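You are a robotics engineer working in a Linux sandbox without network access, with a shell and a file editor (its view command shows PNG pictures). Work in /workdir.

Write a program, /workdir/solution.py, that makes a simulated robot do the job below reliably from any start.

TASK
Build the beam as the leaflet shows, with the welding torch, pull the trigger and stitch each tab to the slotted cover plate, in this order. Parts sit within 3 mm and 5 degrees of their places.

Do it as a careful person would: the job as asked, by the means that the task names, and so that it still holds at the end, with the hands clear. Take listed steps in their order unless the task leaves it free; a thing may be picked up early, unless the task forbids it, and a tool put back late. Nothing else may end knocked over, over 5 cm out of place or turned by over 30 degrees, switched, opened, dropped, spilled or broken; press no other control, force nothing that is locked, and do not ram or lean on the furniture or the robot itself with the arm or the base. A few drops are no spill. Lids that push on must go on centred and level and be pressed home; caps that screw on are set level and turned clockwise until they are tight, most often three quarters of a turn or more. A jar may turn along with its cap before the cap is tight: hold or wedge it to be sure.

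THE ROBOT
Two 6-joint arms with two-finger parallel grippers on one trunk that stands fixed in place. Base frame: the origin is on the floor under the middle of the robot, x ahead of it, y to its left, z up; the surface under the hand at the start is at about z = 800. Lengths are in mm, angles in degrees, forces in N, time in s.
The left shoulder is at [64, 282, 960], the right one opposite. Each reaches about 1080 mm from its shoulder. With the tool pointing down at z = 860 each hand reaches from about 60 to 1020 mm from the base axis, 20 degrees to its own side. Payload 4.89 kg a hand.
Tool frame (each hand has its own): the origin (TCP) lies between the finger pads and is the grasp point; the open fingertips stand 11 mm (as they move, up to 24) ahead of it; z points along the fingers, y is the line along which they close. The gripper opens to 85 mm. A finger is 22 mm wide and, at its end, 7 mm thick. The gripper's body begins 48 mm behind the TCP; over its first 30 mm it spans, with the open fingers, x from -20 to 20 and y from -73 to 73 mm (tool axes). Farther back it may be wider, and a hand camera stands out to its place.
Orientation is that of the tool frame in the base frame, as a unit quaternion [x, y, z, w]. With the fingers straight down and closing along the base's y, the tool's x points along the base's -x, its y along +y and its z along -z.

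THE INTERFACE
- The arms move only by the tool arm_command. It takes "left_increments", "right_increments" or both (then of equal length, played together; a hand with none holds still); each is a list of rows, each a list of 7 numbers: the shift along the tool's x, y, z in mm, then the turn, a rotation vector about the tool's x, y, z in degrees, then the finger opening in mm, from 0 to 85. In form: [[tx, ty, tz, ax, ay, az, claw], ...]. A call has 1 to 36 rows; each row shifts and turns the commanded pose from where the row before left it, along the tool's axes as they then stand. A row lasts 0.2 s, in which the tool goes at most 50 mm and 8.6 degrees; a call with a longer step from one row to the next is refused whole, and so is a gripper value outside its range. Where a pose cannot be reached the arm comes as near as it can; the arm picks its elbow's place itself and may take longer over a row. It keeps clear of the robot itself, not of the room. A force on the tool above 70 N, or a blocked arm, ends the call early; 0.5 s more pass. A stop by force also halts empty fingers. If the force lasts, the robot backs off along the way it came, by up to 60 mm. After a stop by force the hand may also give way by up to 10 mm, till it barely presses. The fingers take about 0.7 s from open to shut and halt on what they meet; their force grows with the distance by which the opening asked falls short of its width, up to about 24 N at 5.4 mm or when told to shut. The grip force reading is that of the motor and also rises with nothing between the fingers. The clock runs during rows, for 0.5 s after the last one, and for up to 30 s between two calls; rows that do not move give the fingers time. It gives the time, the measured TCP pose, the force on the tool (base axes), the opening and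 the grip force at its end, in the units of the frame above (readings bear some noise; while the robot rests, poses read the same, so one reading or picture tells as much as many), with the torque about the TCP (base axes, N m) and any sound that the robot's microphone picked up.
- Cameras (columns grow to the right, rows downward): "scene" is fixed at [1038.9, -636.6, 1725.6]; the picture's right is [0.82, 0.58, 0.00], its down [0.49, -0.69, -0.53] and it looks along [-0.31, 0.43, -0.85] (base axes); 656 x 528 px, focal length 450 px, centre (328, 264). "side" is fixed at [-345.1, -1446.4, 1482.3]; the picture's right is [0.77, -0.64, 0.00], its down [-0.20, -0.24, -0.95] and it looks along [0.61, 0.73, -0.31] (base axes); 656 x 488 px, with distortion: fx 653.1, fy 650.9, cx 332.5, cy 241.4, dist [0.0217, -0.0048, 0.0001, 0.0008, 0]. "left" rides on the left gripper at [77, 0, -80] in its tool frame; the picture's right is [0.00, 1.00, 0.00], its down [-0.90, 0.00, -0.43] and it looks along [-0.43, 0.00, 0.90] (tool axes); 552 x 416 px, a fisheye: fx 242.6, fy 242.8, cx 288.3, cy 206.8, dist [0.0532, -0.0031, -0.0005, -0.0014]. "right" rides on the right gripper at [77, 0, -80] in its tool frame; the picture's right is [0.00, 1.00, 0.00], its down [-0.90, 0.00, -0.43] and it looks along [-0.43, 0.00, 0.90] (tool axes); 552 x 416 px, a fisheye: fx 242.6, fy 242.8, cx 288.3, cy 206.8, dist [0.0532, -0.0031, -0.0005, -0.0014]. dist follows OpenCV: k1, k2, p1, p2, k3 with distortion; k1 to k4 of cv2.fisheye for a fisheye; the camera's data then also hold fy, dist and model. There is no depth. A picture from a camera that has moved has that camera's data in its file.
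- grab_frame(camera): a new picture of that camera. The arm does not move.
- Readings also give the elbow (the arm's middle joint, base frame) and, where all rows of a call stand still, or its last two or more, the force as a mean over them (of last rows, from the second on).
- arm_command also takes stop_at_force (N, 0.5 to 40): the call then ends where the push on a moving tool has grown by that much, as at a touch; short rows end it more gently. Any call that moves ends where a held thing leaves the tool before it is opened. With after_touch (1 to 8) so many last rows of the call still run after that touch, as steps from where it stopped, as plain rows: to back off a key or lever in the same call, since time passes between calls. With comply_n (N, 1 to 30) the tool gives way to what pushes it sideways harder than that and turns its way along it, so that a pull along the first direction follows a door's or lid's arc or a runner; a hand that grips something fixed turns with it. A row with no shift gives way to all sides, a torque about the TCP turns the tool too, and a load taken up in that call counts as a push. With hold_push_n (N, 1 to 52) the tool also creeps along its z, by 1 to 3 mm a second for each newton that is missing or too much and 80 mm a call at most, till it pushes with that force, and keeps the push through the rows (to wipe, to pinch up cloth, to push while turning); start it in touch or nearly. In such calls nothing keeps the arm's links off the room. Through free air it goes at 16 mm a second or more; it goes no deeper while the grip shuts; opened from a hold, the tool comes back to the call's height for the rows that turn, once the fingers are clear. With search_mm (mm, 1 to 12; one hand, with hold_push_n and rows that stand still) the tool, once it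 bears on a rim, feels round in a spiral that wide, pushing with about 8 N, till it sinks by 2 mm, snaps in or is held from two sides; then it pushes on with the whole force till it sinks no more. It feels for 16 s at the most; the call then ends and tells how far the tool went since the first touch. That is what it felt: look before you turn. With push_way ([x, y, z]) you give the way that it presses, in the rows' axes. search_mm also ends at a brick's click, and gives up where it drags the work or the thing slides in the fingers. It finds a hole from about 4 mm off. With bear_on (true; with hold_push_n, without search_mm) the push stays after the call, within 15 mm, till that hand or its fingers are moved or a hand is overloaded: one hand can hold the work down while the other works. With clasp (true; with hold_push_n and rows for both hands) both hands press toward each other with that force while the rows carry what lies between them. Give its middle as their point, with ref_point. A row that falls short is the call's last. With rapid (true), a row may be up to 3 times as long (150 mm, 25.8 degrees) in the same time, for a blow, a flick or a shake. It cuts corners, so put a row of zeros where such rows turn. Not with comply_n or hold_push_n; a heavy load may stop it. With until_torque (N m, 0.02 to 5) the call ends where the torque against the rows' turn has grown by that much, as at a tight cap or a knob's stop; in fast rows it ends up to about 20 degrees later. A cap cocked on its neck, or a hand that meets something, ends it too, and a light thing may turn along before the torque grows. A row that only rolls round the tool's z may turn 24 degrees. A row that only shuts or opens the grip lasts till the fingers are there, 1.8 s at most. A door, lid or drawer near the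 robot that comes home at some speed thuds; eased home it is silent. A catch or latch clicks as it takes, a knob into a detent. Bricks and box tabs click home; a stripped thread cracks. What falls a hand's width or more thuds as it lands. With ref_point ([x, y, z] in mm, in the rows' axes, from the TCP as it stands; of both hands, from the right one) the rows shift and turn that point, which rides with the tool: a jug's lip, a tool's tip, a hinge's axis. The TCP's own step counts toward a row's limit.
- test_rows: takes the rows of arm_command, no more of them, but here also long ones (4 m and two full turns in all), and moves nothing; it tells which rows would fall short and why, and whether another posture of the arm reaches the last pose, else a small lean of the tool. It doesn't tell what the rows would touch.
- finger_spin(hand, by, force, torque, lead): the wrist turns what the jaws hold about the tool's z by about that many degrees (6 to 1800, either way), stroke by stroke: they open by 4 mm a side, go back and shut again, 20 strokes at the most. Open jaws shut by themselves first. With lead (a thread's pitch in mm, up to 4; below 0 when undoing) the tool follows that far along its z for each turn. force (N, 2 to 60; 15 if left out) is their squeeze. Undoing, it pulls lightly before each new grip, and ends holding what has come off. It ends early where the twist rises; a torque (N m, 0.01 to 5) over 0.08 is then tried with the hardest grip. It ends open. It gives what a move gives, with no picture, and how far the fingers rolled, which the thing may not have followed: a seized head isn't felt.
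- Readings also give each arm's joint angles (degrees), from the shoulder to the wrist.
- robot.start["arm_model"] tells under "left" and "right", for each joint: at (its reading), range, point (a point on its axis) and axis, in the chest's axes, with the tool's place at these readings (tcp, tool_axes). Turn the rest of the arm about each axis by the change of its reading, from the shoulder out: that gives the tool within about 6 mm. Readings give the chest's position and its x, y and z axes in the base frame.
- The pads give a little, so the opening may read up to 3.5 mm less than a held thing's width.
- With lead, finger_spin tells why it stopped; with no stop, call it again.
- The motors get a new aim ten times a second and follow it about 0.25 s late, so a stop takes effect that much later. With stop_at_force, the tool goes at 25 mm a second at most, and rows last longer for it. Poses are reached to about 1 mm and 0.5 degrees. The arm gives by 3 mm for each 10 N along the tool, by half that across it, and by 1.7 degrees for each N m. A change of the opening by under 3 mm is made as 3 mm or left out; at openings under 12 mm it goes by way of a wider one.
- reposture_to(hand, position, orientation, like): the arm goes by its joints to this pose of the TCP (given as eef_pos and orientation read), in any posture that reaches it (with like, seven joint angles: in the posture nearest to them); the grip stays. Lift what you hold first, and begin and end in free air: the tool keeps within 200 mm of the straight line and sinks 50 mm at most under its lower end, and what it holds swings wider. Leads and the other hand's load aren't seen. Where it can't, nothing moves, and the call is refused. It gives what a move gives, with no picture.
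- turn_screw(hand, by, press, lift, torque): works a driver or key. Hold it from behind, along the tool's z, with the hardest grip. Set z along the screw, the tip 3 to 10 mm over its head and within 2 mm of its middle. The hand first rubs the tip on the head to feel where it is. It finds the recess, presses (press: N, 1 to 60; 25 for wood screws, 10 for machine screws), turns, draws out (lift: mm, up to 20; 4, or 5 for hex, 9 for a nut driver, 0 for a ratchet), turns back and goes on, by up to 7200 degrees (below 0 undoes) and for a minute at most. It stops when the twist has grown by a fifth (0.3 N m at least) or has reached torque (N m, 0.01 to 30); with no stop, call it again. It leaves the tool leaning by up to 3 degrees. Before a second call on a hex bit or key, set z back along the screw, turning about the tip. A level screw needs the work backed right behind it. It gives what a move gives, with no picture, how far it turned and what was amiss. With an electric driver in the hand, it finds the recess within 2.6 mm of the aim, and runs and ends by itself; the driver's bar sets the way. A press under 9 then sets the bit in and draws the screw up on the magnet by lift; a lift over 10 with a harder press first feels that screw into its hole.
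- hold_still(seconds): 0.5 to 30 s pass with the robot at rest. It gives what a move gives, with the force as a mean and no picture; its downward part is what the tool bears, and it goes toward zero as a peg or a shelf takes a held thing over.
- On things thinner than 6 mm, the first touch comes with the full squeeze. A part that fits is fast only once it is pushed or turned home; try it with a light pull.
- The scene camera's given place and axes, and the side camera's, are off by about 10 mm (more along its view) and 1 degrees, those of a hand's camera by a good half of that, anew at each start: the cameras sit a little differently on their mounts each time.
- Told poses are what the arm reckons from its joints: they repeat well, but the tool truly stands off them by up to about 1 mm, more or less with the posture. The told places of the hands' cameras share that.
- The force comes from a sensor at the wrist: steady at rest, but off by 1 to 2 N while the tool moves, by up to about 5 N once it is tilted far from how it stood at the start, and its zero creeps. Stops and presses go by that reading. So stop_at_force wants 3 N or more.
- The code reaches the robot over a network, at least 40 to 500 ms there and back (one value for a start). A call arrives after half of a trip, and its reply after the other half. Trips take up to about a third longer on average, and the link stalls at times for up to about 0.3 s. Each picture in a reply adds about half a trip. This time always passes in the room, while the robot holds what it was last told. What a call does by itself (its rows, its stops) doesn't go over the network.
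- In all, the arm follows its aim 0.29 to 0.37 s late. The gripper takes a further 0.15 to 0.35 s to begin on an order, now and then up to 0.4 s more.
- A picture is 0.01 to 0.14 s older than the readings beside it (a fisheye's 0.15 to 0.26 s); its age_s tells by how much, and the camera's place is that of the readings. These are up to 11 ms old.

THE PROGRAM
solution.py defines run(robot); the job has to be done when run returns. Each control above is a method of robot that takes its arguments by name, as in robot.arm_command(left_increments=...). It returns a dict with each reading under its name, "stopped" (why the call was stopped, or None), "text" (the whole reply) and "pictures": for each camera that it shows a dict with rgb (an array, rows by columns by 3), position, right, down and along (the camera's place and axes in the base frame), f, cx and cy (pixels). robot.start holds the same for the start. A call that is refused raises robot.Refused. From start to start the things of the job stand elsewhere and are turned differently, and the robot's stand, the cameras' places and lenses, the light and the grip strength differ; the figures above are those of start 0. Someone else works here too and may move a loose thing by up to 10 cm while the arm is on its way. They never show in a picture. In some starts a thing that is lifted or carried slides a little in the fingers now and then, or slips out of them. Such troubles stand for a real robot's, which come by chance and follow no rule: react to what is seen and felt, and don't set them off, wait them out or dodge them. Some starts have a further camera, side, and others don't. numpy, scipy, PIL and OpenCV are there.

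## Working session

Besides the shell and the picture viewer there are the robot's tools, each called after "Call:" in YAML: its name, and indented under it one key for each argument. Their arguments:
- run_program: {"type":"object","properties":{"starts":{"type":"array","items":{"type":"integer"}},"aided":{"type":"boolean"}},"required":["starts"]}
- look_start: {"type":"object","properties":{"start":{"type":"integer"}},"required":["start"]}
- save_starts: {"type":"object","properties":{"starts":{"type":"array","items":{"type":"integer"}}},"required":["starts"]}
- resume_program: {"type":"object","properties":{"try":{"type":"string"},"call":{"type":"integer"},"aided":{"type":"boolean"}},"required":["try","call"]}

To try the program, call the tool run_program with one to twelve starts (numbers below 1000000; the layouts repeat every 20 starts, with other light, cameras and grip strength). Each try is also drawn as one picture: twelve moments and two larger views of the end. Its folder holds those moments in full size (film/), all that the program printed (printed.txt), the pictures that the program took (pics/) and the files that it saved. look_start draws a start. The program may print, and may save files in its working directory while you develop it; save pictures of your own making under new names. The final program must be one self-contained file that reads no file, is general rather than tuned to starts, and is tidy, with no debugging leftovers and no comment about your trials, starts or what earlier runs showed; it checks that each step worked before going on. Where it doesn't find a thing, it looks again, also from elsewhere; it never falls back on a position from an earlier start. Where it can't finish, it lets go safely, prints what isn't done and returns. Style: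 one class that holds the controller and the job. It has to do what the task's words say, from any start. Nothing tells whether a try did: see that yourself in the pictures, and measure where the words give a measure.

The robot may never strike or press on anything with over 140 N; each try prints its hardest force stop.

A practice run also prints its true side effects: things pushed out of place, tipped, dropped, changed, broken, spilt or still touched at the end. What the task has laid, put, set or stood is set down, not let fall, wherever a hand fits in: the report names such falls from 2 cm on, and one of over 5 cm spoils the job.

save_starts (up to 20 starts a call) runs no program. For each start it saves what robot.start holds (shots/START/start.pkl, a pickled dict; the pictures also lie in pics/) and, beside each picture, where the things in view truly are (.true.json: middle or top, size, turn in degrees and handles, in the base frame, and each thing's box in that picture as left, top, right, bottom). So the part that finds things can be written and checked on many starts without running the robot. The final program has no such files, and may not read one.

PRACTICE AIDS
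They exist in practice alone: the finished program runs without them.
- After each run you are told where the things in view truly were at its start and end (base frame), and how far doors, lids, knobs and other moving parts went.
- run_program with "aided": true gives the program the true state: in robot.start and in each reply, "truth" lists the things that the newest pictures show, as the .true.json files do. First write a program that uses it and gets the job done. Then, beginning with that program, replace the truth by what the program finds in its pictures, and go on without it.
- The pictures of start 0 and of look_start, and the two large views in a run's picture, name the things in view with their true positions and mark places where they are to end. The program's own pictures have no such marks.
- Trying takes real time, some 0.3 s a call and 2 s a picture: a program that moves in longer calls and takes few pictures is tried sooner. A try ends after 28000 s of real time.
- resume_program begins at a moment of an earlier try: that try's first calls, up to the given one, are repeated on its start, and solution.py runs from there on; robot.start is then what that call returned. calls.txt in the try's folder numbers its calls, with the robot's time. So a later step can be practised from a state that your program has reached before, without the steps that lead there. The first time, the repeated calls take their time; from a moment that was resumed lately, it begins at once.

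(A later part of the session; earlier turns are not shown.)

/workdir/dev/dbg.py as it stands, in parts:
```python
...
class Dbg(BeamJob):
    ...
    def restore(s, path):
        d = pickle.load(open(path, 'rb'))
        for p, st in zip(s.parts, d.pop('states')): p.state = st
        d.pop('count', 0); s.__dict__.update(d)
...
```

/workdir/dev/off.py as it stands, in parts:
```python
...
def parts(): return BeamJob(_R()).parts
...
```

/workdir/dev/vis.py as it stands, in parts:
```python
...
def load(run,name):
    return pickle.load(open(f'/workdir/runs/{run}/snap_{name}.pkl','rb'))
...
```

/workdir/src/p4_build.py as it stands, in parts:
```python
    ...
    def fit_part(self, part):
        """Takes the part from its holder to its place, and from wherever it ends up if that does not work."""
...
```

```bash
cd /workdir; cat dev/mk.sh; cat dev/cont.py; cat dev/final.py; cat dev/fin.py; cat src/p7_job.py
```

```text
#!/bin/bash
cd /workdir; cat src/p[0-8]*.py dev/dbg.py dev/$1.py > solution.py; python -m py_compile solution.py
import glob
def run(robot):
    j = Dbg(robot)
    for d in glob.glob('/workdir/runs/0[67]*/end.pkl'):
        last = [l for l in open(d[:-7] + 'log.txt') if 'KEEP end' in l]
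        if last and abs(float(last[-1].split('s')[0]) - robot.start['time_s']) < 1.5 and 'loose' in pickle.load(open(d, 'rb'))['states']: break
    else: raise SystemExit('no state')
    print(d); j.restore(d)
    try:
        for part in j.parts:
            if part.state == 'loose':
                part.state = 'waiting'; j.fit_part(part); k = j.parts.index(part) if 0 else [p is part for p in j.parts].index(True)
                if k < 5: j.fit_part(j.parts[k + 1])
                break
        print('built')
    except Trouble as t: print(t)
import glob,re
src=''.join(open(f).read() for f in sorted(glob.glob('/workdir/src/p*.py')))
src=''.join(l for l in src.splitlines(True) if not l.strip().startswith('self.note('))
assert 'note(' not in src
compile(src,'s','exec')
open('/workdir/solution.py','w').write(src)
for i,l in enumerate(src.splitlines(),1):
    if len(l)>120: print(i,len(l),l.strip()[:60])
print(len(src.splitlines()),'lines')
# bead sheet for runs of the final file: python fin.py RUN [starts]
import sys,glob,os,json,cv2,numpy as np
rows=[]
for d in sorted(glob.glob(f'/workdir/runs/{sys.argv[1]}*'), key=lambda p:int(p.split('start')[-1])):
    if len(sys.argv)>2 and d.split('start')[-1] not in sys.argv[2:]: continue
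    fs=[f for f in sorted(glob.glob(d+'/pics/*.png'),key=lambda f:int(os.path.basename(f).split('_')[0])) if not os.path.basename(f).startswith('000')]
    calls=[l.split() for l in open(d+'/calls.txt') if l.strip()]
    grabs=[i for i,c in enumerate(calls) if c[-1]=='grab_frame']
    assert len(grabs)==len(fs),(len(grabs),len(fs))
    holds=[i for i,c in enumerate(calls) if c[-1]=='hold_still' and float(c[1])-float(calls[i-1][1])>3]
    tiles=[]
    for h in holds[:6]:
        k=next(n for n,g in enumerate(grabs) if g>h)
        a=cv2.imread(fs[k])[0:110,220:380]
        tiles.append(cv2.resize(a,(232,160),interpolation=cv2.INTER_CUBIC))
    while len(tiles)<5: tiles.append(np.zeros((160,232,3),np.uint8))
    e=cv2.imread(fs[-1])[100:260,370:530]
    row=np.hstack(tiles[:5]+[cv2.resize(e,(160,160))])
    cv2.putText(row,os.path.basename(d)+f' passes {len(holds)}',(5,150),0,.5,(0,255,255),1)
    rows.append(row); print(os.path.basename(d),len(holds),open(d+'/printed.txt').read().strip()[-200:])
cv2.imwrite('/workdir/pics/a.png',np.vstack(rows))

    # ------------------------------------------------------------------ the job

    def set_down(self, hand, goal):
        """Takes the hand over the goal, lowers it till what it holds bears on something, and lets go."""
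        self.rise(hand, goal[2, 3] + 90, step=10)
        self.go(hand, placed(goal, [*goal[:2, 3], self.aim[hand][2, 3]]), step=10, turn=3)
        self.go(hand, pose(z=55) @ goal, step=10, rest=3)
        self.go(hand, pose(z=-6) @ goal, step=4, stop_at_force=8)
        self.note('set down', parts_of(inv(goal) @ self.measured(hand)), self.last[hand + '_force'])
        self.grip(hand, min(85, self.width(hand) + 30))
        self.go(hand, self.aim[hand] @ pose(z=-50), step=10)

    def let_go(self):
        """Sets down whatever is still held, a part in its holder and the torch on the table, and parks the hands."""
        holders = [hand for hand in HANDS if self.opening[hand] == 0 and self.width(hand) > 2]
        for hand in HANDS:
            if hand not in holders[:1]:
                self.grip(hand, 85 if hand == 'right' else 55)
                if self.aim[hand][2, 3] < 1050:
                    self.go(hand, self.aim[hand] @ pose(z=-60), step=15)
                self.park(hand)
        for hand in holders[:1]:
            goals = [self.over(self.board @ part.home, part.grip) for part in self.parts if part.state == 'loose']
            if not goals and hand == 'right':
                goals = [self.torch_home @ inv(self.in_right)]
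            goals = goals or [pose(-y / 8, y) @ self.torch_home @ NECK_GRIP for y in range(0, 400, 20)]
            goal = min(goals, key=lambda goal: max(0, self.overreach(hand, pose(z=100) @ goal)))
            self.set_down(hand, self.reachable(hand, goal))
            self.park(hand)

    def work(self):
        """Does the job, or else lets go safely and prints what is not done."""
        try:
            self.build()
            self.weld()
            self.park('right')
            print('The beam is built, each tab is stitched and the torch is back in its place.')
        except (Trouble, self.robot.Refused) as trouble:
            missing = [part.name for part in self.parts if part.state != 'placed']
            undone = [f'still to be fitted: {", ".join(missing)}'] if missing else []
            undone += [f'tabs still to be stitched: {len(self.open_tabs)}'] if self.open_tabs else []
            undone += ['the torch may not be back in its place'] if self.torch_home is not None else []
            print(f'Stopped because {trouble}; {"; ".join(undone)}.')
            try:
                self.let_go()
            except (Trouble, self.robot.Refused) as trouble:
                print(f'The hands could not be cleared: {trouble}.')
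```

```bash
cd /workdir; ls runs | tail -12; ls runs/076*; cat runs/076*/log.txt | tail -50; cat src/p0_head.py
```

```text
074_start79
074_start80
074_start81
074_start82
075_start80
075_start83
075_start84
075_start85
075_start92
075_start95
076_start83
077_start40
calls.txt
film
film.png
log.txt
pics
printed.txt
solution.py
v001.pkl
v002.pkl
v003.pkl
v004.pkl
v005.pkl
v006.pkl
v007.pkl
v008.pkl
v009.pkl
v010.pkl
v011.pkl
v012.pkl
v013.pkl
v014.pkl
v015.pkl
v016.pkl
v017.pkl
v018.pkl
v019.pkl
v020.pkl
v021.pkl
v022.pkl
v023.pkl
v024.pkl
v025.pkl
v026.pkl
v027.pkl
v028.pkl
v029.pkl
v030.pkl
v031.pkl
v032.pkl
v033.pkl
v034.pkl
v035.pkl
v036.pkl
v037.pkl
v038.pkl
v039.pkl
v040.pkl
v041.pkl
v042.pkl
v043.pkl
v044.pkl
v045.pkl
v046.pkl
v047.pkl
v048.pkl
v049.pkl
v050.pkl
v051.pkl
v052.pkl
v053.pkl
v054.pkl
v055.pkl
v056.pkl
v057.pkl
v058.pkl
v059.pkl
v060.pkl
v061.pkl
v062.pkl
v063.pkl
v064.pkl
1029s pic 44 left search look_at look_from
1032s pic 45 left search look_at look_from
1035s pic 46 left search look_at look_from
1035s search [561.8 126.8] 0.9 [542.51 105.93 812.56  57.73  58.46  74.77]
1066s pic 47 left search look_at look_from
1069s pic 48 left search look_at look_from
1072s pic 49 left search look_at look_from
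1074s pic 50 left search look_at look_from
1074s   closer [542.64 105.83 812.29  57.44  57.63  75.64] 0.92
1086s press [ 0.35  0.81 -2.57 -0.34  0.11 -0.46] [0.7, 0.2, 1.4] [-0.03 21.    0.  ]
1091s slid [ 0.39 20.21 -2.47  0.23 -0.11 -0.23] [-1.2, -4.2, 8.2] _finger_force: 0.1
right_joint angles: [-19.7, -24.5, 0.0, 121.0, 96.5, 90.1, -19.6]
right_elbow: [-102.9, -354.1, 1347.2]
left joints allow a turn about the tool's z of: [190.0, -150.0]
chest position: [-0.2, -0.0, 960.0]
chest axes: [[1.0, 0.0, 0.0002], [0.0, 1.0, 0.0001], [-0.0002, -0.0001, 1.0]]
1097s SYNC left [ 0.8  -1.   -2.78  0.11  0.01  0.21] [ 0.8  -1.   -2.78  0.11  0.01  0.21]
1097s pic 51 left search look_at look_from
1100s pic 52 left search look_at look_from
1102s pic 53 left search look_at look_from
1102s search [562.5 126.7] 0.9 [542.71 106.06 812.67  58.29  58.35  74.77]
1134s pic 54 left search look_at look_from
1137s pic 55 left search look_at look_from
1140s pic 56 left search look_at look_from
1142s pic 57 left search look_at look_from
1142s   closer [542.73 106.03 812.4   57.84  57.99  75.25] 0.92
1154s press [ 0.19  0.06 -2.75  0.11 -0.11 -0.14] [0.7, -0.2, 1.4] [-0.03 21.    0.  ]
1159s slid [ 0.27 19.36 -2.55  0.46 -0.23 -0.03] [-3.2, -4.6, 9.3] _finger_force: 0.1
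right_joint angles: [-19.7, -24.5, 0.0, 121.0, 96.5, 90.1, -19.6]
right_elbow: [-102.9, -354.1, 1347.2]
left joints allow a turn about the tool's z of: [190.0, -150.0]
chest position: [-0.2, -0.0, 960.0]
chest axes: [[1.0, 0.0, 0.0003], [0.0, 1.0, 0.0001], [-0.0003, -0.0001, 1.0]]
1165s SYNC left [ 0.14 -0.38 -3.46  0.35 -0.08  0.21] [ 0.25 -0.47 -3.56  0.35 -0.08  0.1 ]
1165s pic 58 left search look_at look_from
1168s pic 59 left search look_at look_from
1170s pic 60 left search look_at look_from
1170s search [562.4 126.5] 0.93 [542.78 105.96 812.16  58.18  58.58  74.64]
1202s pic 61 left search look_at look_from
1205s pic 62 left search look_at look_from
1208s pic 63 left search look_at look_from
1210s pic 64 left search look_at look_from
1210s   closer [542.85 106.09 812.51  57.98  57.91  75.56] 0.92
1222s press [ 0.1  -0.43 -2.83  0.46 -0.12  0.16] [0.8, 0.6, 2.6] [-0.03 21.    0.  ]
1227s slid [ 0.26 19.27 -2.83  0.57 -0.12 -0.07] [-2.7, -2.7, 9.2] _finger_force: 0.1
right_joint angles: [-19.7, -24.5, 0.0, 121.0, 96.5, 90.1, -19.6]
right_elbow: [-102.9, -354.1, 1347.2]
left joints allow a turn about the tool's z of: [190.0, -150.0]
chest position: [-0.2, -0.0, 960.0]
chest axes: [[1.0, 0.0, 0.0002], [0.0, 1.0, 0.0001], [-0.0002, -0.0001, 1.0]]
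"""Builds the tab-and-slot beam in its jig, then stitches each tab to the cover plate with the welding torch.

Everything is measured with the hand cameras by fitting edge models of the things to their pictures.
Poses are 4 x 4 matrices; lengths are in mm, angles in degrees.
"""
from types import SimpleNamespace

import cv2
import numpy as np
from scipy.optimize import least_squares
from scipy.spatial.transform import Rotation


def vec(*values):
    return np.array(values, float)


def unit(v):
    return v / (np.linalg.norm(v, axis=-1, keepdims=True) + 1e-12)


def pose(x=0., y=0., z=0., rx=0., ry=0., rz=0.):
    """A shift and a rotation vector as a pose."""
    T = np.eye(4)
    T[:3, :3] = Rotation.from_rotvec([rx, ry, rz], degrees=True).as_matrix()
    T[:3, 3] = x, y, z
    return T


def parts_of(T):
    """The six numbers that give this pose."""
    return np.r_[T[:3, 3], Rotation.from_matrix(T[:3, :3]).as_rotvec(degrees=True)]


def inv(T):
    return np.linalg.inv(T)


def apply(T, points):
    return np.asarray(points, float) @ T[:3, :3].T + T[:3, 3]


def placed(T, position):
    """The orientation of T at another position."""
    T = T.copy()
    T[:3, 3] = position
    return T


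def between(start, goal, share, about=None):
    """The pose at this share of the way from start to goal, on which the origin or the point about goes straight."""
    pivot = pose() if about is None else pose(*apply(inv(start), about))
    return start @ pivot @ pose(*share * parts_of(inv(start @ pivot) @ goal @ pivot)) @ inv(pivot)


def heading(T):
    return np.degrees(np.arctan2(T[1, 0], T[0, 0]))


def distinct(scored, count):
    """Of (score, pose) pairs, so many of the best poses that are not alike."""
    best = []
    for _, T in sorted(scored, key=lambda pair: -pair[0]):
        if len(best) < count and all(np.linalg.norm((T - B)[:3, 3]) > 15 or T[:3, 0] @ B[:3, 0] < .97 for B in best):
            best.append(T)
    return best


def fingertips(opening):
    """How far the fingertips stand ahead of the TCP."""
    return 24 - 13 * (opening / 85) ** 2


def spread(**spans):
    """A grid of changes of pose; each of x, y, z, rx, ry, rz that is named takes (farthest, step)."""
    axes = [np.arange(-far, far + step / 2, step)
            for far, step in (spans.get(name, (0, 1)) for name in ('x', 'y', 'z', 'rx', 'ry', 'rz'))]
    return np.stack(np.meshgrid(*axes), -1).reshape(-1, 6)


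def solid(boxes, step=5.):
    """A model made of boxes (x0, x1, y0, y1, z0, z1), with points along the outer edges of their union."""
    boxes = np.sort(np.array(boxes, float).reshape(-1, 3, 2), axis=2)
    points, ways, outward = [], [], []
    for box in boxes:
        for k in range(3):
            i, j = (k + 1) % 3, (k + 2) % 3
            count = max(1, round(np.ptp(box[k]) / step))
            for side_i in (0, 1):
                for side_j in (0, 1):
                    p, out = np.zeros((count, 3)), np.zeros((count, 3))
                    p[:, k] = box[k, 0] + (np.arange(count) + .5) / count * np.ptp(box[k])
                    p[:, i], p[:, j] = box[i, side_i], box[j, side_j]
                    out[:, i], out[:, j] = 2 * side_i - 1, 2 * side_j - 1
                    beside = [p + .05 * out * (1 - 2 * np.eye(3)[flip]) for flip in (i, j, k)]
                    covered = np.array([((q[:, None] > boxes[..., 0]) & (q[:, None] < boxes[..., 1])).all(2).any(1)
                                        for q in beside]).any(0)
                    points += list(p[~covered])
                    outward += list(out[~covered])
                    ways += [np.eye(3)[k]] * int((~covered).sum())
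    return SimpleNamespace(boxes=boxes, points=np.array(points), ways=np.array(ways), outward=np.array(outward),
                           flanks=None)


def lathed(flanks, rings, core, step=3.):
    """A model that is round about x, from its flanks (x0, radius0, x1, radius1), edges (x, radius) and core box."""
    turn = np.radians(np.arange(0, 360, 12))
    circle = np.stack([0 * turn, np.cos(turn), np.sin(turn)], 1)
    outward = np.concatenate([circle] * len(rings))
    points = np.concatenate([vec(x, 0, 0) + radius * circle for x, radius in rings])
    samples = [(x0 + k * (x1 - x0), r0 + k * (r1 - r0), (r1 - r0) / (x1 - x0)) for x0, r0, x1, r1 in flanks
               for k in np.arange(.5 * step, x1 - x0, step) / (x1 - x0)]
    return SimpleNamespace(boxes=vec(*core).reshape(1, 3, 2), points=points, ways=np.cross(vec(1, 0, 0), outward),
                           outward=outward, flanks=np.array(samples))


def comb(length, gaps, width):
    """The stretches of a length that remain between gaps of this width."""
    cuts = [-length / 2] + [g + s * width / 2 for g in gaps for s in (-1, 1)] + [length / 2]
    return list(zip(cuts[::2], cuts[1::2]))


# Each thing's x runs along its length, and its origin is in the middle of its underside.
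TABLE_Z = 800.
STATIONS = (-75., -25., 25., 75.)
RAIL = solid([(-100, 100, -2, 2, 0, 20)] + [(a, b, -2, 2, 20, 38.6) for a, b in comb(200, STATIONS, 4.8)]
             + [(a, b, -2, 2, 38.6, 40) for a, b in comb(200, STATIONS, 7)], 4)
RIB = solid([(-35, 35, -2, 2, 20, 40), (-10, 10, -2, 2, 40, 43.6), (-9, 9, -1.1, 1.1, 43.6, 45)]
            + [(a, b, -2, 2, 0, 20) for a, b in comb(70, (-20, 20), 4.8)], 3)
COVER = solid([(-100, 100, s * 10.85, s * 25, 0, 5) for s in (-1, 1)]
              + [(a, b, -10.85, 10.85, 0, 5) for a, b in comb(200, STATIONS, 5.7)], 2.5)
JIG = solid([(-120, 120, -60, 60, 0, 12)]
            + [(e * 88, e * 100.7, y + s * 2.7, y + s * 8, 12, 26) for e in (-1, 1) for y in (-20, 20) for s in (-1, 1)]
            + [(e * 100.7, e * 105.7, y - 8, y + 8, 12, 26) for e in (-1, 1) for y in (-20, 20)], 4)
RAIL_HOLDERS, RIB_HOLDERS = (72, 112), (-81, -27, 27, 81)
BOARD = solid([(-115, 115, -130, 130, 0, 9)] + [(-104, 104, y - 6.5, y + 6.5, 9, 18) for y in RAIL_HOLDERS]
              + [(x - 6.5, x + 6.5, -37, 41, 9, 18) for x in RIB_HOLDERS], 7)

HERE = np.eye(4)

# The torch's x runs along its handle, and its y points to the trigger. The nozzle's origin is the wire's tip.
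HANDLE = lathed([(-54, 15.3, -42, 17.4), (9, 16.5, 21, 16.2), (21, 16.2, 45, 18), (45, 18, 65, 17.6),
                 (65, 17.6, 79, 14.8), (83, 15, 89, 15)], [(81.5, 14.7), (91.5, 13.7)], (-58, 92, -11, 11, -11, 11))
TRIGGER = solid([(26.2, 61.4, 19.8, 25.8, -5, 5)], 3)
NOZZLE = lathed([(-89, 10.5, -77, 12), (-64, 13.7, -54, 13.6), (-49, 11.4, -33, 11), (-33, 11, -15, 9.1)],
                [(-92.8, 8.4), (-72.8, 12.3), (-13, 8.6)], (-92, -14, -5, 5, -5, 5), 2)
TIP = pose(317.8, 91.5, 0, rz=38)
TORCH = [(HANDLE, HERE), (TRIGGER, HERE), (NOZZLE, TIP)]
LYING = pose(z=16.3, ry=.55)
NECK = TIP @ pose(-104)
CARRY_GRIP = pose(-7, 0, 8.5, ry=-15) @ pose(rx=180)
NECK_GRIP = NECK @ pose(ry=-10) @ pose(z=5, rx=180)
TRIGGER_GRIP = pose(38, 2, -23, rx=180)

NOZZLE_SCREEN = vec(-100, -11, -12, 12, -12, 12, -13, 1, -1.2, 1.2, -1.2, 1.2).reshape(2, 3, 2)
COVER_TOP = 57.
STRIKE, FINISH = 13., -9.5  # across the plate: just beyond one end of a slot, and at the other end of its tab
WELDING = vec(-8, 38, 29)  # the torch's yaw, pitch and roll
WIRE_SLOPE = 41.  # much flatter, and the nozzle's rim would touch before the wire
BEAD = vec(-8, 8, -16, 21, 57.5, 58).reshape(1, 3, 2)

DOWN = np.diag([-1., 1., -1., 1.])
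CAMERA_AT = vec(77, 0, -80)
CAMERA_ALONG = vec(-.43, 0, .903)
CAMERA_OFFSET = vec(0, -35.1, -105.3)  # CAMERA_AT along the camera's own axes
WRIST = vec(-45, 100, -45, 45, -300, -65).reshape(1, 3, 2)
WRIST_ROLL = 171.
CARRY_Z = 925.
UPRIGHT = .75  # the cosine of the most that a part may lean to be gripped from above
FEELING = ((0, 0), (.8, 0), (-.8, 0), (0, 1), (0, -1), (1.6, 0), (-1.6, 0), (1, 1), (-1, -1), (1, -1), (-1, 1))
HANDS = ('left', 'right')
OTHER = {'left': 'right', 'right': 'left'}
WAYS = np.array([pose(rz=turn)[:3, 0] for turn in np.arange(0, 180, 22.5)] + [(0, 0, 1)]
                + [(pose(rz=turn) @ pose(ry=45))[:3, 0] for turn in range(0, 360, 90)])


class Trouble(Exception):
    """A step did not work."""


class BeamJob:
```

```bash
cd /workdir; cat src/p1_move.py src/p3_search.py dev/dbg.py
```

```text
    """The controller and the job."""

    def __init__(self, robot):
        self.robot = robot
        self.last = robot.start
        self.aim = {hand: self.measured(hand) for hand in HANDS}
        self.opening = {hand: min(85., self.width(hand)) for hand in HANDS}
        self.axis = {hand: vec(*robot.start['arm_model'][hand]['point'][0][:2]) for hand in HANDS}
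        self.mount = {hand: HERE for hand in (*HANDS, None)}
        self.jig = self.board = self.torch = self.torch_home = self.in_left = self.in_right = None
        self.open_tabs, self.struck = sorted(STATIONS, reverse=True), {}
        self.parts = (
            [SimpleNamespace(name='rail', model=RAIL, home=pose(0, y, 9), place=pose(0, at, 12), thick=4,
                             grip=46, entry=14) for y, at in zip(RAIL_HOLDERS, (-20, 20))]
            + [SimpleNamespace(name='rib', model=RIB, home=pose(x, 2, 9, rz=90), place=pose(at, 0, 12, rz=90),
                               thick=4, grip=46, entry=40) for x, at in zip(RIB_HOLDERS, STATIONS)]
            + [SimpleNamespace(name='cover plate', model=COVER, home=pose(0, -94, 25), place=pose(0, 0, 52),
                               thick=50, grip=13, entry=5)])
        for part in self.parts:
            part.state = 'waiting'

    # ------------------------------------------------------------------ moving

    def measured(self, hand):
        T = np.eye(4)
        T[:3, :3] = Rotation.from_quat(self.last[hand + '_orientation']).as_matrix()
        return placed(T, self.last[hand + '_eef_pos'])

    def width(self, hand):
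        return self.last[hand + '_grip_width']

    def send(self, paths, **options):
        """Plays a row to each pose of each hand's path. Returns why the robot stopped early, or None.

        The robot takes shifts to a tenth of a millimetre, so each row makes up for the rounding of the one before.
        """
        for first in range(0, max(map(len, paths.values())), 36):
            rows = {hand + '_increments': [] for hand in paths}
            for hand, path in paths.items():
                for T in path[first:first + 36]:
                    change = parts_of(inv(self.aim[hand]) @ T)
                    row = [*change[:3].round(1).tolist(), *change[3:].round(2).tolist()]
                    self.aim[hand] = self.aim[hand] @ pose(*row)
                    rows[hand + '_increments'].append([*row, float(self.opening[hand])])
            self.last = self.robot.arm_command(**rows, **options)
            if self.last['stopped']:
                self.aim.update({hand: self.measured(hand) for hand in paths})
                break
            short = [hand for hand in paths if f'{hand} hand out of reach' in self.last['text']]
            if short:
                self.note('SHORT', {h: (parts_of(self.aim[h]), parts_of(self.measured(h)), self.last[h + '_joint angles']) for h in short})
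                missed = max(np.linalg.norm((self.aim[hand] - self.measured(hand))[:3, 3]) for hand in short)
                self.last = self.robot.hold_still(seconds=1)
                self.aim.update({hand: self.measured(hand) for hand in short})
                if missed > 20:
                    raise Trouble('a pose is out of reach')
        return self.last['stopped']

    def move(self, goals, step=35., turn=8., rest=0, about=None, **options):
        """Takes each hand straight to its goal; about is a point that rides along and goes straight instead.

        Returns why the move stopped early, or None.
        """
        starts = {hand: self.aim[hand] for hand in goals}
        lags = {hand: starts[hand][:3, 3] - self.measured(hand)[:3, 3] for hand in goals}
        count = 1
        for hand, goal in goals.items():
            change = parts_of(inv(starts[hand]) @ goal)
            angle, arm = np.linalg.norm(change[3:]), 0 if about is None else np.linalg.norm(about - goal[:3, 3])
            length = max(np.linalg.norm(change[:3]), np.radians(angle) * arm)
            count = max(count, int(np.ceil(max(length / step, angle / turn))))
        stopped = self.send({hand: [between(starts[hand], goal, min(1, (k + 1) / count), about)
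                                    for k in range(count + rest)] for hand, goal in goals.items()}, **options)
        if stopped and 'on the row' in stopped:
            for hand, goal in goals.items():
                way = goal[:3, 3] - starts[hand][:3, 3]
                done = (self.measured(hand)[:3, 3] + lags[hand] - starts[hand][:3, 3]) @ way / max(way @ way, 1e-6)
                self.aim[hand] = between(starts[hand], goal, np.clip(done, 0, 1))
        return stopped

    def go(self, hand, goal, opening=None, **options):
        if opening is not None:
            self.opening[hand] = opening
        return self.move({hand: goal}, **options)

    def shifted(self, hand, goal):
        """The pose to command so that the measured pose becomes goal, given how the arm lags its aim now."""
        here, aim = self.measured(hand), self.aim[hand]
        return placed(goal @ inv(here) @ aim, aim[:3, 3] + goal[:3, 3] - here[:3, 3])

    def settle(self, hand, goal):
        """Brings the measured pose onto goal as closely as the arm allows, unless something holds it off."""
        for _ in range(4):
            error, lag = (parts_of(inv(self.measured(hand)) @ T) for T in (goal, self.aim[hand]))
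            if np.linalg.norm(error[:3]) < .2 and np.linalg.norm(error[3:]) < .1:
                return
            if np.linalg.norm(lag[:3]) > 4:
                self.go(hand, goal, step=15, rest=2)
                return
            if self.go(hand, self.shifted(hand, goal), step=15, rest=2):
                return

    def grip(self, hand, opening):
        self.go(hand, self.aim[hand], opening, rest=5)
        return self.width(hand)

    def rise(self, hand, height, step=20):
        if self.aim[hand][2, 3] < height - 1:
            return self.go(hand, placed(self.aim[hand], [*self.aim[hand][:2, 3], height]), step=step)

    def overreach(self, hand, goal):
        """By how much the wrist would lie beyond its comfortable reach."""
        wrist = apply(goal, vec(0, 0, -242)) - (*self.axis[hand], 960)
        radius = np.sqrt(wrist[:2] @ wrist[:2] - 127 ** 2)
        turn = np.arctan2(wrist[1], wrist[0]) + np.sign(self.axis[hand][1]) * np.arctan2(127, radius)
        link = 100 * unit(np.cross(vec(np.sin(turn), -np.cos(turn), 0), goal[:3, 2]))
        return np.hypot(radius - link[:2] @ vec(np.cos(turn), np.sin(turn)), wrist[2] - link[2]) - 805

    def reachable(self, hand, goal):
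        """The goal, drawn in toward the arm as far as its reach demands."""
        inward = unit(self.axis[hand] - apply(goal, vec(0, 0, -242))[:2])
        return pose(*inward * max(0., self.overreach(hand, goal) + 10)) @ goal

    def park(self, hand):
        side = np.sign(self.axis[hand][1])
        goal = pose(400, side * 400, 1060) @ DOWN
        if not np.allclose(self.aim[hand], goal, atol=.2):
            self.rise(hand, 960)
            self.go(hand, goal, step=45)

    def picture(self, hand):
        return self.view_of(self.robot.grab_frame(camera=hand)['pictures'][hand], hand)

    def look_from(self, hand, goal, opening=None):
        self.go(hand, self.reachable(hand, goal), opening, step=45, rest=2)
        lag = parts_of(inv(self.measured(hand)) @ self.aim[hand])
        if np.linalg.norm(lag[:3]) > 1.8 or np.linalg.norm(lag[3:]) > .8:
            self.last = self.robot.hold_still(seconds=.5)
            self.note('SYNC', hand, lag, parts_of(inv(self.measured(hand)) @ self.aim[hand]))
            self.aim[hand] = self.measured(hand)
        return self.picture(hand)

    def look_at(self, hand, target, distance, yaw=0., tilt=0., opening=None):
        turned = pose(rz=yaw) @ pose(ry=tilt) @ DOWN
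        goal = placed(turned, target - turned[:3, :3] @ (CAMERA_AT + distance * CAMERA_ALONG))
        return self.look_from(hand, goal, opening)

    # ------------------------------------------------------------------ searching for a fallen part

    def edge_volume(self, view, grid):
        """For each of the directions WAYS and each point of the grid, how well the view shows an unknown edge there."""
        unknown = np.ones(view.rgb.shape[:2], np.float32)
        for what in ('board', 'jig'):
            T = getattr(self, what)
            points, ways = self.outline(view, self.things_of(what), T)
            ends = np.stack([self.project(view, apply(T, points + k * ways)) for k in (-3, 3)], 1)
            cv2.polylines(unknown, np.round(ends).astype(np.int32), False, .3, 3)
        pixels = self.project(view, grid).astype(np.float32)
        soft, flat = cv2.GaussianBlur(view.rgb, (0, 0), 1), pixels.reshape(-1, grid.shape[2], 2)
        gx, gy = (self.sample(cv2.Sobel(soft, -1, *d), flat).reshape(grid.shape) for d in ((1, 0), (0, 1)))
        steps, volume = np.stack(np.gradient(pixels, axis=(2, 1, 0)), -1), []
        for way in WAYS.astype(np.float32):
            x, y = np.split(unit(steps @ way), 2, axis=-1)
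            volume.append(np.linalg.norm(gx * y - gy * x, axis=-1) - np.linalg.norm(gx * x + gy * y, axis=-1))
        weight = self.sample(unknown, flat).reshape(grid.shape[:3]) * self.in_picture(view, pixels)
        return np.tanh(np.maximum(volume, 0) / .25) * weight

    def loose_poses(self, views, part, centre, slope):
        """Likely poses of a part within 80 mm of centre with this slope of its length, a few for each tilt about it."""
        cell, rim, model = 2.5, 44, part.model
        ticks, heights = cell * np.arange(-76, 77), TABLE_Z + cell * np.arange(46)
        grid = np.stack(np.meshgrid(heights, centre[1] + ticks, centre[0] + ticks, indexing='ij')[::-1], -1)
        volume = sum(self.edge_volume(view, grid) for view in views)
        size = len(ticks) - 2 * rim
        for tilt in (-25, -10, 0, 10, 25) if model is COVER else range(-105, 106, 15):
            found = []
            for yaw in range(0, 180, 5 if model is RIB else 2):
                T = pose(rz=yaw) @ pose(ry=slope) @ pose(rx=tilt)
                upper = np.flatnonzero(model.outward @ T[2, :3] > -.4)
                upper = upper[np.linspace(0, len(upper) - 1, 60).astype(int)]
                points = apply(T, model.points[upper])
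                corner = vec(*points[:, :2].mean(0), apply(T, model.points)[:, 2].min())
                ways = np.abs(model.ways[upper] @ T[:3, :3].T @ WAYS.T).argmax(1)
                cells = np.round((points - corner) / cell).astype(int) + (rim, rim, 0)
                levels = min(25, len(heights) - cells[:, 2].max())
                score = sum(volume[way, z:z + levels, y:y + size, x:x + size] for way, (x, y, z) in zip(ways, cells))
                for _ in range(3):
                    z, y, x = np.unravel_index(score.argmax(), score.shape)
                    found.append((score[z, y, x], placed(T, grid[z, rim + y, rim + x] - corner)))
                    score[:, max(0, y - 4):y + 5, max(0, x - 4):x + 5] = 0
            yield from distinct([(score, T) for score, T in found if self.has_room(part, T, 4)], 3)

    def has_room(self, part, T, margin):
        """Whether a part at T would keep out of the table, the board, the jig and the other parts."""
        points = apply(T, part.model.points)
        for what in ('board', 'jig'):
            (base, _), *others = self.things_of(what)
            near = apply(inv(getattr(self, what)), points)
            boxes = base.boxes[:1] if T[2, 2] > .8 else base.boxes
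            if ((near[:, None] > boxes[..., 0] + (2, 2, -50)) & (near[:, None] < boxes[..., 1] - margin)).all(2).any():
                return False
            if any(np.linalg.norm(near.mean(0) - apply(at, model.points).mean(0)) < 9 for model, at in others):
                return False
        return points[:, 2].min() > TABLE_Z - margin

    def fit_loose(self, views, part, T):
        """Fits a part that is roughly at T and may lie any way. Returns its pose and the share of confirmed edges."""
        middle = pose(*part.model.points.mean(0))
        thing, screens = [(part.model, inv(middle))], self.others(part, 'board') + self.others(part, 'jig')
        changes = spread(x=(2, 2), y=(3, 1.5), z=(3, 1.5), rx=(6, 6), ry=(8, 4) if part.model is RIB else (6, 2))
        T = self.best_of(views, thing, T @ middle, changes, 1, screens)
        T, share = self.fit(views, thing, T, (5, 5, 5, 8, 5, 5), (4, 3, 2, 2), screens)
        return T @ inv(middle), share * self.has_room(part, T @ inv(middle), 2)

    def search(self, hand, part):
        """The pose of a part that is not where it should be: looks under the hand, then over the board and the jig."""
        self.rise(hand, 960)
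        for spot in [T[:2, 3] for T in (self.measured(hand), self.board, self.jig)]:
            views = [self.look_at(hand, vec(*spot, TABLE_Z + 20), 230, yaw, 0, 85) for yaw in (10, -50, -110)]
            for *offset, slope in ((0, 0, 0), (0, 0, 12), (0, 0, -12), (-70, 70, 0), (70, 70, 0), (-70, -70, 0),
                                   (70, -70, 0)):
                guesses = [self.board @ part.home, *self.loose_poses(views, part, spot + offset, slope)]
                T, share = max((self.fit_loose(views, part, T) for T in guesses), key=lambda fit: fit[1])
                self.note('search', spot + offset, share, parts_of(T))
                if share > .62:
                    target = vec(*np.clip(T[:2, 3], spot - 60, spot + 60), T[2, 3] + 20)
                    closer = [self.look_at(hand, target, 190, yaw) for yaw in (-130, -75, -20, 35)]
                    T, share = self.fit_loose(views + closer, part, T)
                    self.note('  closer', parts_of(T), share)
                    if share > .7:
                        return T
        raise Trouble(f'a {part.name} is not to be found')


import pickle, traceback
np.set_printoptions(suppress=True, precision=2, linewidth=200)
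class Dbg(BeamJob):
    count = 0; log = None
    def __init__(s, robot):
        if 'arm_model' not in robot.start: robot.start['arm_model'] = pickle.load(open('/workdir/shots/0/start.pkl', 'rb'))['arm_model']
        BeamJob.__init__(s, robot)
    def note(s, *a):
        a = [round(float(x), 2) if isinstance(x, (float, np.floating)) else x for x in a]
        with open('log.txt', 'a') as f: print(f"{s.last['time_s']:.0f}s", *a, file=f)
    def picture(s, hand):
        reply = s.robot.grab_frame(camera=hand); raw = reply['pictures'][hand]; s.truth = {t['name']: t for t in reply.get('truth') or []}
        v = s.view_of(raw, hand); s.count += 1
        d = dict(pic=raw, last={k: x for k, x in s.last.items() if k != 'pictures'}, hand=hand, mount=dict(s.mount), jig=s.jig, board=s.board, truth=s.truth, more=dict(torch=s.torch, T=getattr(s, 'T', None), in_left=s.in_left), states=[p.state for p in s.parts], by=[f.name for f in traceback.extract_stack()][-5:-1])
        pickle.dump(d, open(f'v{s.count:03d}.pkl', 'wb')); s.note('pic', s.count, hand, *d['by'][1:])
        return v
    def move(s, goals, *a, **k):
        st = BeamJob.move(s, goals, *a, **k)
        heard = [l for l in s.last['text'].split('\n') if l.startswith('heard') or 'reach' in l or 'leant' in l]
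        if (st and 'on the row' not in st) or heard: s.note('MOVE', st, heard, [f.name for f in traceback.extract_stack()][-5:-1])
        return st
    def watch(s, views, T, *a):
        T = BeamJob.watch(s, views, T, *a); s.T = T; s.check(T); return T
    def check(s, T):
        a, b, n = T[:3, :3].T
        o = ['   ypr', vec(heading(T) - 90, -np.degrees(np.arcsin(a[2])), np.degrees(np.arctan2(-b[2], n[2]))), 'H', T[:3, 3], 'tip', apply(T, TIP[:3, 3])]
        if getattr(s, 'checking', 0) and 'truth' in s.last:
            tr = {t['name']: t for c in ('scene', 'left') for t in s.robot.grab_frame(camera=c)['truth']}
            for name, p in (('torch trigger', (44.5, 22.7 - tr.get('torch trigger', {}).get('now', 0), 0)), ('gas nozzle', apply(TIP, (-31.5, 0, 0)))):
                if name in tr: o += [name[-7:], (vec(*tr[name]['centre']) - apply(T, p)) @ T[:3, :3], tr[name].get('now', '')]
        s.note(*o)
    def restore(s, path):
        d = pickle.load(open(path, 'rb'))
        for p, st in zip(s.parts, d.pop('states')): p.state = st
        d.pop('count', 0); s.__dict__.update(d)
    def keep(s, name):
        s.note('KEEP', name); pickle.dump({k: v for k, v in s.__dict__.items() if k not in ('robot', 'last', 'parts', 'truth')} | {'states': [p.state for p in s.parts]}, open(name + '.pkl', 'wb'))
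    def survey(s):
        s.park('right'); s.rise('left', 1000)
        for x in (-50, 50): s.look_at('left', apply(s.jig, vec(x, 0, 57)), 130, 0, 0, 85)
        a = s.aim['left']
        s.go('left', placed(pose(rz=25) @ pose(ry=-75) @ DOWN, s.jig[:3, 3] + (-60, 400, 260)), step=30, rest=2); s.picture('left')
        s.go('left', a, step=30)
    def see_work(s):
        v = BeamJob.see_work(s); s.note('  lag', *[(s.aim[h] - s.measured(h))[:3, 3] for h in HANDS])
        if 'torch trigger' in s.truth or 'welding torch' in s.truth: s.note('  truth', *[(k, s.truth[k]['centre']) for k in ('welding torch', 'gas nozzle') if k in s.truth], 'noz err', vec(*s.truth['gas nozzle']['centre']) - apply(v.tool @ s.in_left @ TIP, (-31.5, 0, 0)) if 'gas nozzle' in s.truth else '')
        return v
    def see_nozzle(s):
        v = BeamJob.see_nozzle(s)
        if getattr(s, 'both', 0) and s.width('right') < 60:
            r = s.picture('right'); w = SimpleNamespace(**vars(v)); w.screens = v.screens[:-1]
            things = [(m, inv(NECK) @ at) for m, at in TORCH[::2]]; G0 = v.tool @ s.in_left @ NECK
            G = s.ranked([r], things, G0, spread(rx=(30, 1), ry=(2, 1), rz=(1, .5)), 2.5)[0]
            G, sh = s.fit([w, r], things, G, (8,) * 6, (5, 4, 3, 2, 2)); T = G @ inv(NECK); s.in_left = inv(v.tool) @ T
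            a, b, n = T[:3, :3].T
            s.note('   BOTH ypr', vec(heading(T) - 90, -np.degrees(np.arcsin(a[2])), np.degrees(np.arctan2(-b[2], n[2]))), sh, 'in right', parts_of(TRIGGER_GRIP @ inv(r.tool) @ T))
        return v
```

View /workdir/runs/076_start83/film.png

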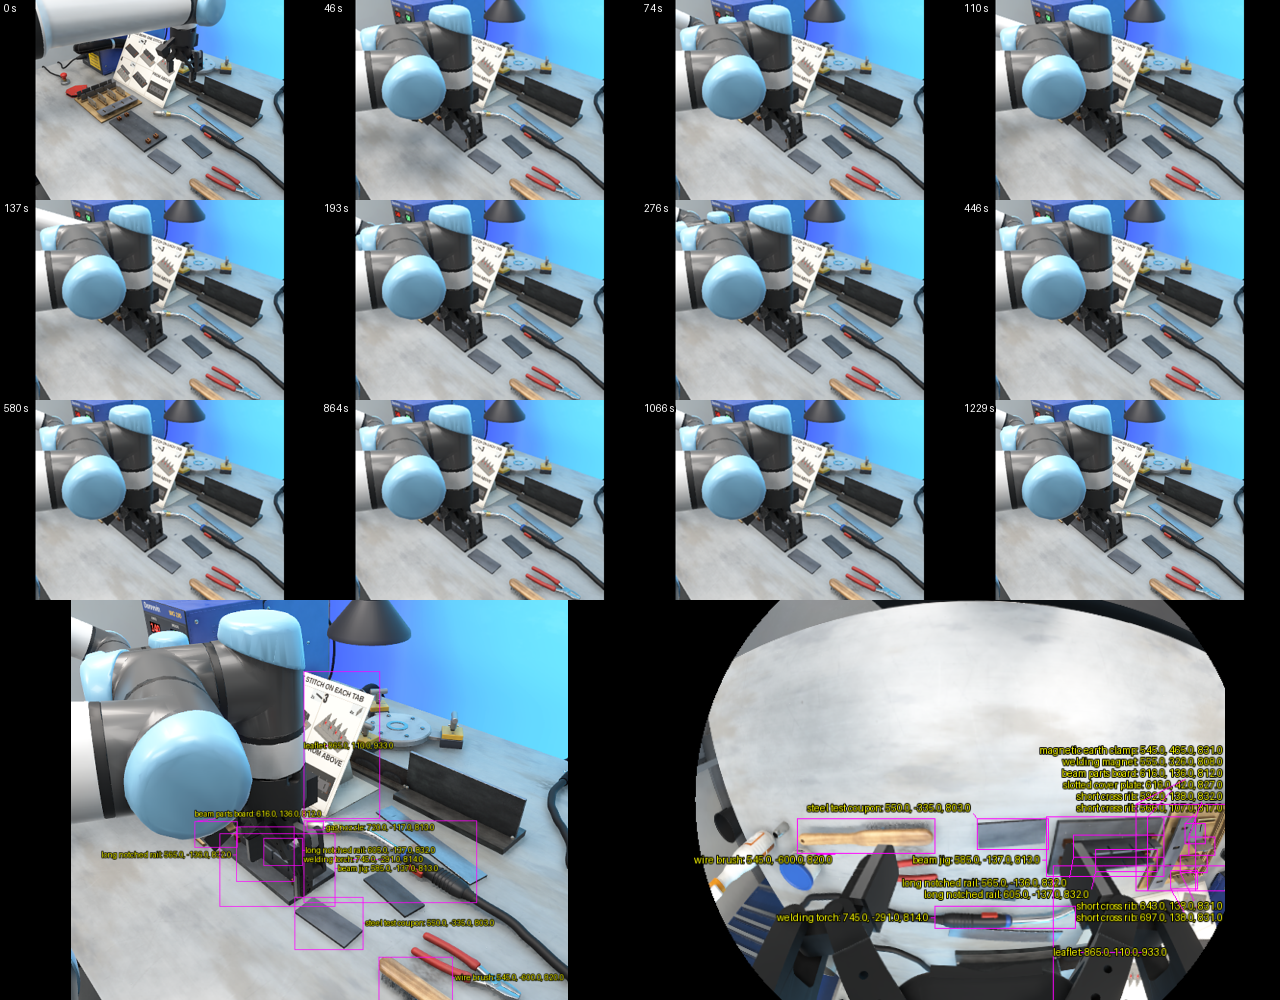

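```bash
cd /workdir/runs/076_start83; ls pics | tail -12; python - <<'E'
import cv2,glob,numpy as np
fs=sorted(glob.glob('pics/*left.png'))
ims=[cv2.imread(f) for f in fs[-4:]]
cv2.imwrite('/workdir/pics/a.png',np.vstack([np.hstack([cv2.resize(i[60:360,90:490],(800,600),interpolation=cv2.INTER_CUBIC) for i in ims[k:k+2]]) for k in (0,2)]))
E
```

```text
538_left.json
538_left.png
540_left.json
540_left.png
543_left.json
543_left.png
545_left.json
545_left.png
547_left.json
547_left.png
549_left.json
549_left.png
```

View /workdir/pics/a.png

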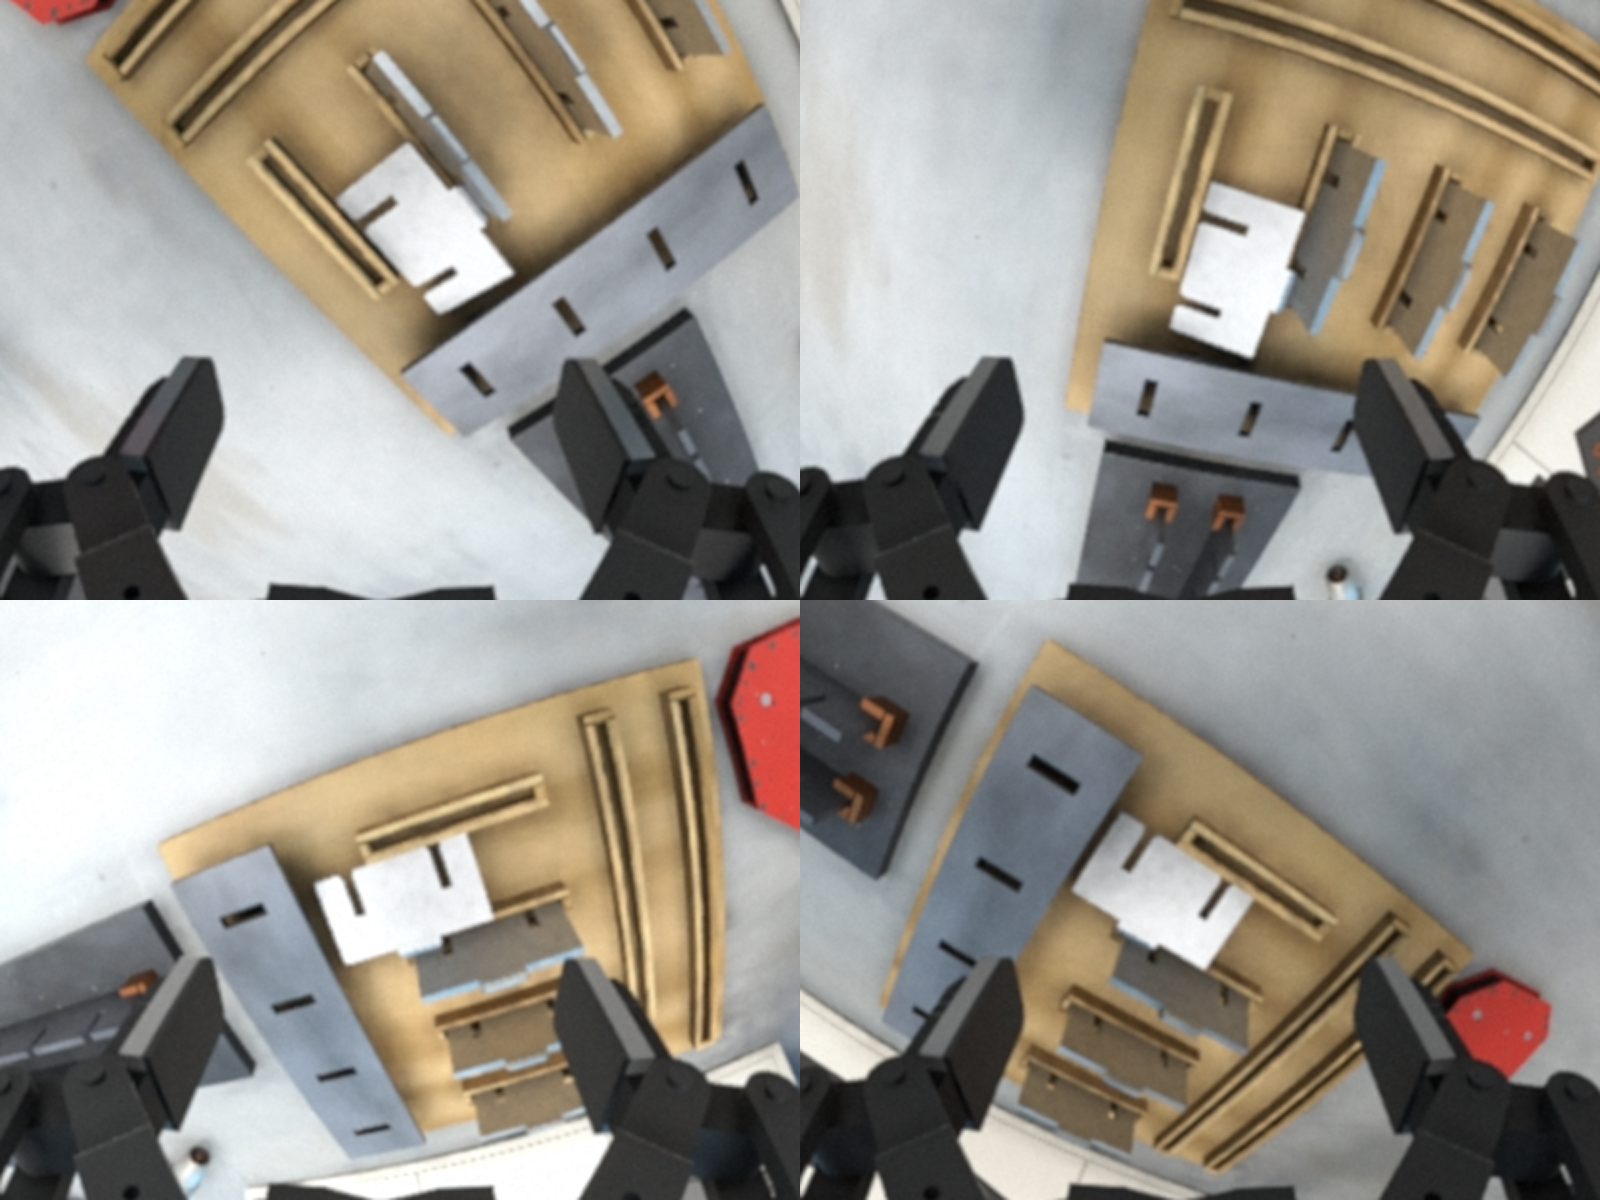

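```bash
cd /workdir; cp -r src src_bak_077; cat dev/wo.py; cat > dev/cont.py <<'E'
import glob
def run(robot):
    j = Dbg(robot)
    for d in glob.glob('/workdir/runs/0[6-9]*/end.pkl'):
        last = [l for l in open(d[:-7] + 'log.txt') if 'KEEP end' in l]
        if last and abs(float(last[-1].split('s')[0]) - robot.start['time_s']) < 1.5 and 'loose' in pickle.load(open(d, 'rb'))['states']: break
    else: raise SystemExit('no state')
    print(d); j.restore(d)
    try:
        for part in j.parts:
            if part.state == 'loose':
                j.locate = lambda hand, part: None
                j.fit_part(part); k = [p is part for p in j.parts].index(True); del j.locate
                if k < 5: j.fit_part(j.parts[k + 1])
                break
        print('built')
    except Trouble as t: print(t)
E
tail -30 runs/068_start40/log.txt; dev/mk.sh cont
```

```text
from off import *
import os
for d in sorted(glob.glob('/workdir/runs/06[68]*')+glob.glob('/workdir/runs/075*')):
    name=os.path.basename(d); n=None; kind=None; seen=0
    if not os.path.exists(d+'/log.txt'): continue
    L=open(d+'/log.txt').read().split('\n')
    for i,l in enumerate(L):
        w=l.split()
        if len(w)>2 and w[1]=='pic': n=int(w[2])
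        if len(w)>2 and (w[1]=='closer' or (w[1]=='locate' and 'cover' in l and '075' in name)):
            j,v=V(name,n); j.blocked=False
            part=next((p for p in j.parts if p.state=='loose'),j.parts[-1])
            T=pose(*map(float,l[l.index('[')+1:l.index(']')].split())) if w[1]=='closer' else j.board@part.home
            if w[1]=='closer' and float(w[-1])<.7: continue
            up=T[2,2]>UPRIGHT
            if up and part.model is not COVER: continue
            T=T if up or T[2,1]>0 else T@pose(rz=180)
            t=time.time(); s=j.way_out(part,T); t=time.time()-t
            j.blocked=True; s2=j.way_out(part,T)
            nxt=next((' '.join(x.split()[1:6]) for x in L[i+1:i+6] if ' touch ' in x or ' grasp ' in x),'')
            print(name[:3],name[9:],part.name[:5],T[:3,3].round(),round(T[2,2],2),'->',s,s2,round(t,1),'|',nxt)
1028s pic 109 left search look_at look_from
1028s search [665.5 -49.2] 0.87 [660.69 -43.94 818.46   8.46  -8.55 170.53]
1060s pic 110 left search look_at look_from
1063s pic 111 left search look_at look_from
1066s pic 112 left search look_at look_from
1068s pic 113 left search look_at look_from
1068s   closer [660.79 -43.94 818.5    8.43  -8.47 170.54] 0.87
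1078s touch [ -1.13  -0.83 -39.6    0.61   0.25   0.53] [-0.2, -0.3, 3.3]
1085s pic 114 left search look_at look_from
1088s pic 115 left search look_at look_from
1091s SYNC left [-0.4   0.18  1.92 -0.09 -0.07 -0.05] [-0.37  0.28  1.92 -0.09 -0.07 -0.05]
1091s pic 116 left search look_at look_from
1091s search [665.9 -49.9] 0.87 [660.78 -43.93 818.61   8.54  -8.71 170.52]
1123s pic 117 left search look_at look_from
1126s pic 118 left search look_at look_from
1128s pic 119 left search look_at look_from
1131s pic 120 left search look_at look_from
1131s   closer [660.85 -43.94 818.56   8.48  -8.56 170.55] 0.88
1143s touch [ -0.51   0.29 -39.99   0.32   0.02   0.28] [0.0, -0.2, 2.8]
1150s pic 121 left search look_at look_from
1153s pic 122 left search look_at look_from
1156s pic 123 left search look_at look_from
1156s search [666.3 -49.3] 0.87 [660.65 -43.94 818.56   8.17  -8.46 170.79]
1187s pic 124 left search look_at look_from
1190s pic 125 left search look_at look_from
1193s pic 126 left search look_at look_from
1195s pic 127 left search look_at look_from
1195s   closer [660.8  -43.96 818.63   8.4   -8.6  170.63] 0.87
1210s touch [ -0.02   0.33 -39.76   0.45  -0.27   0.12] [0.2, -0.5, 1.8]
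1213s KEEP end
```

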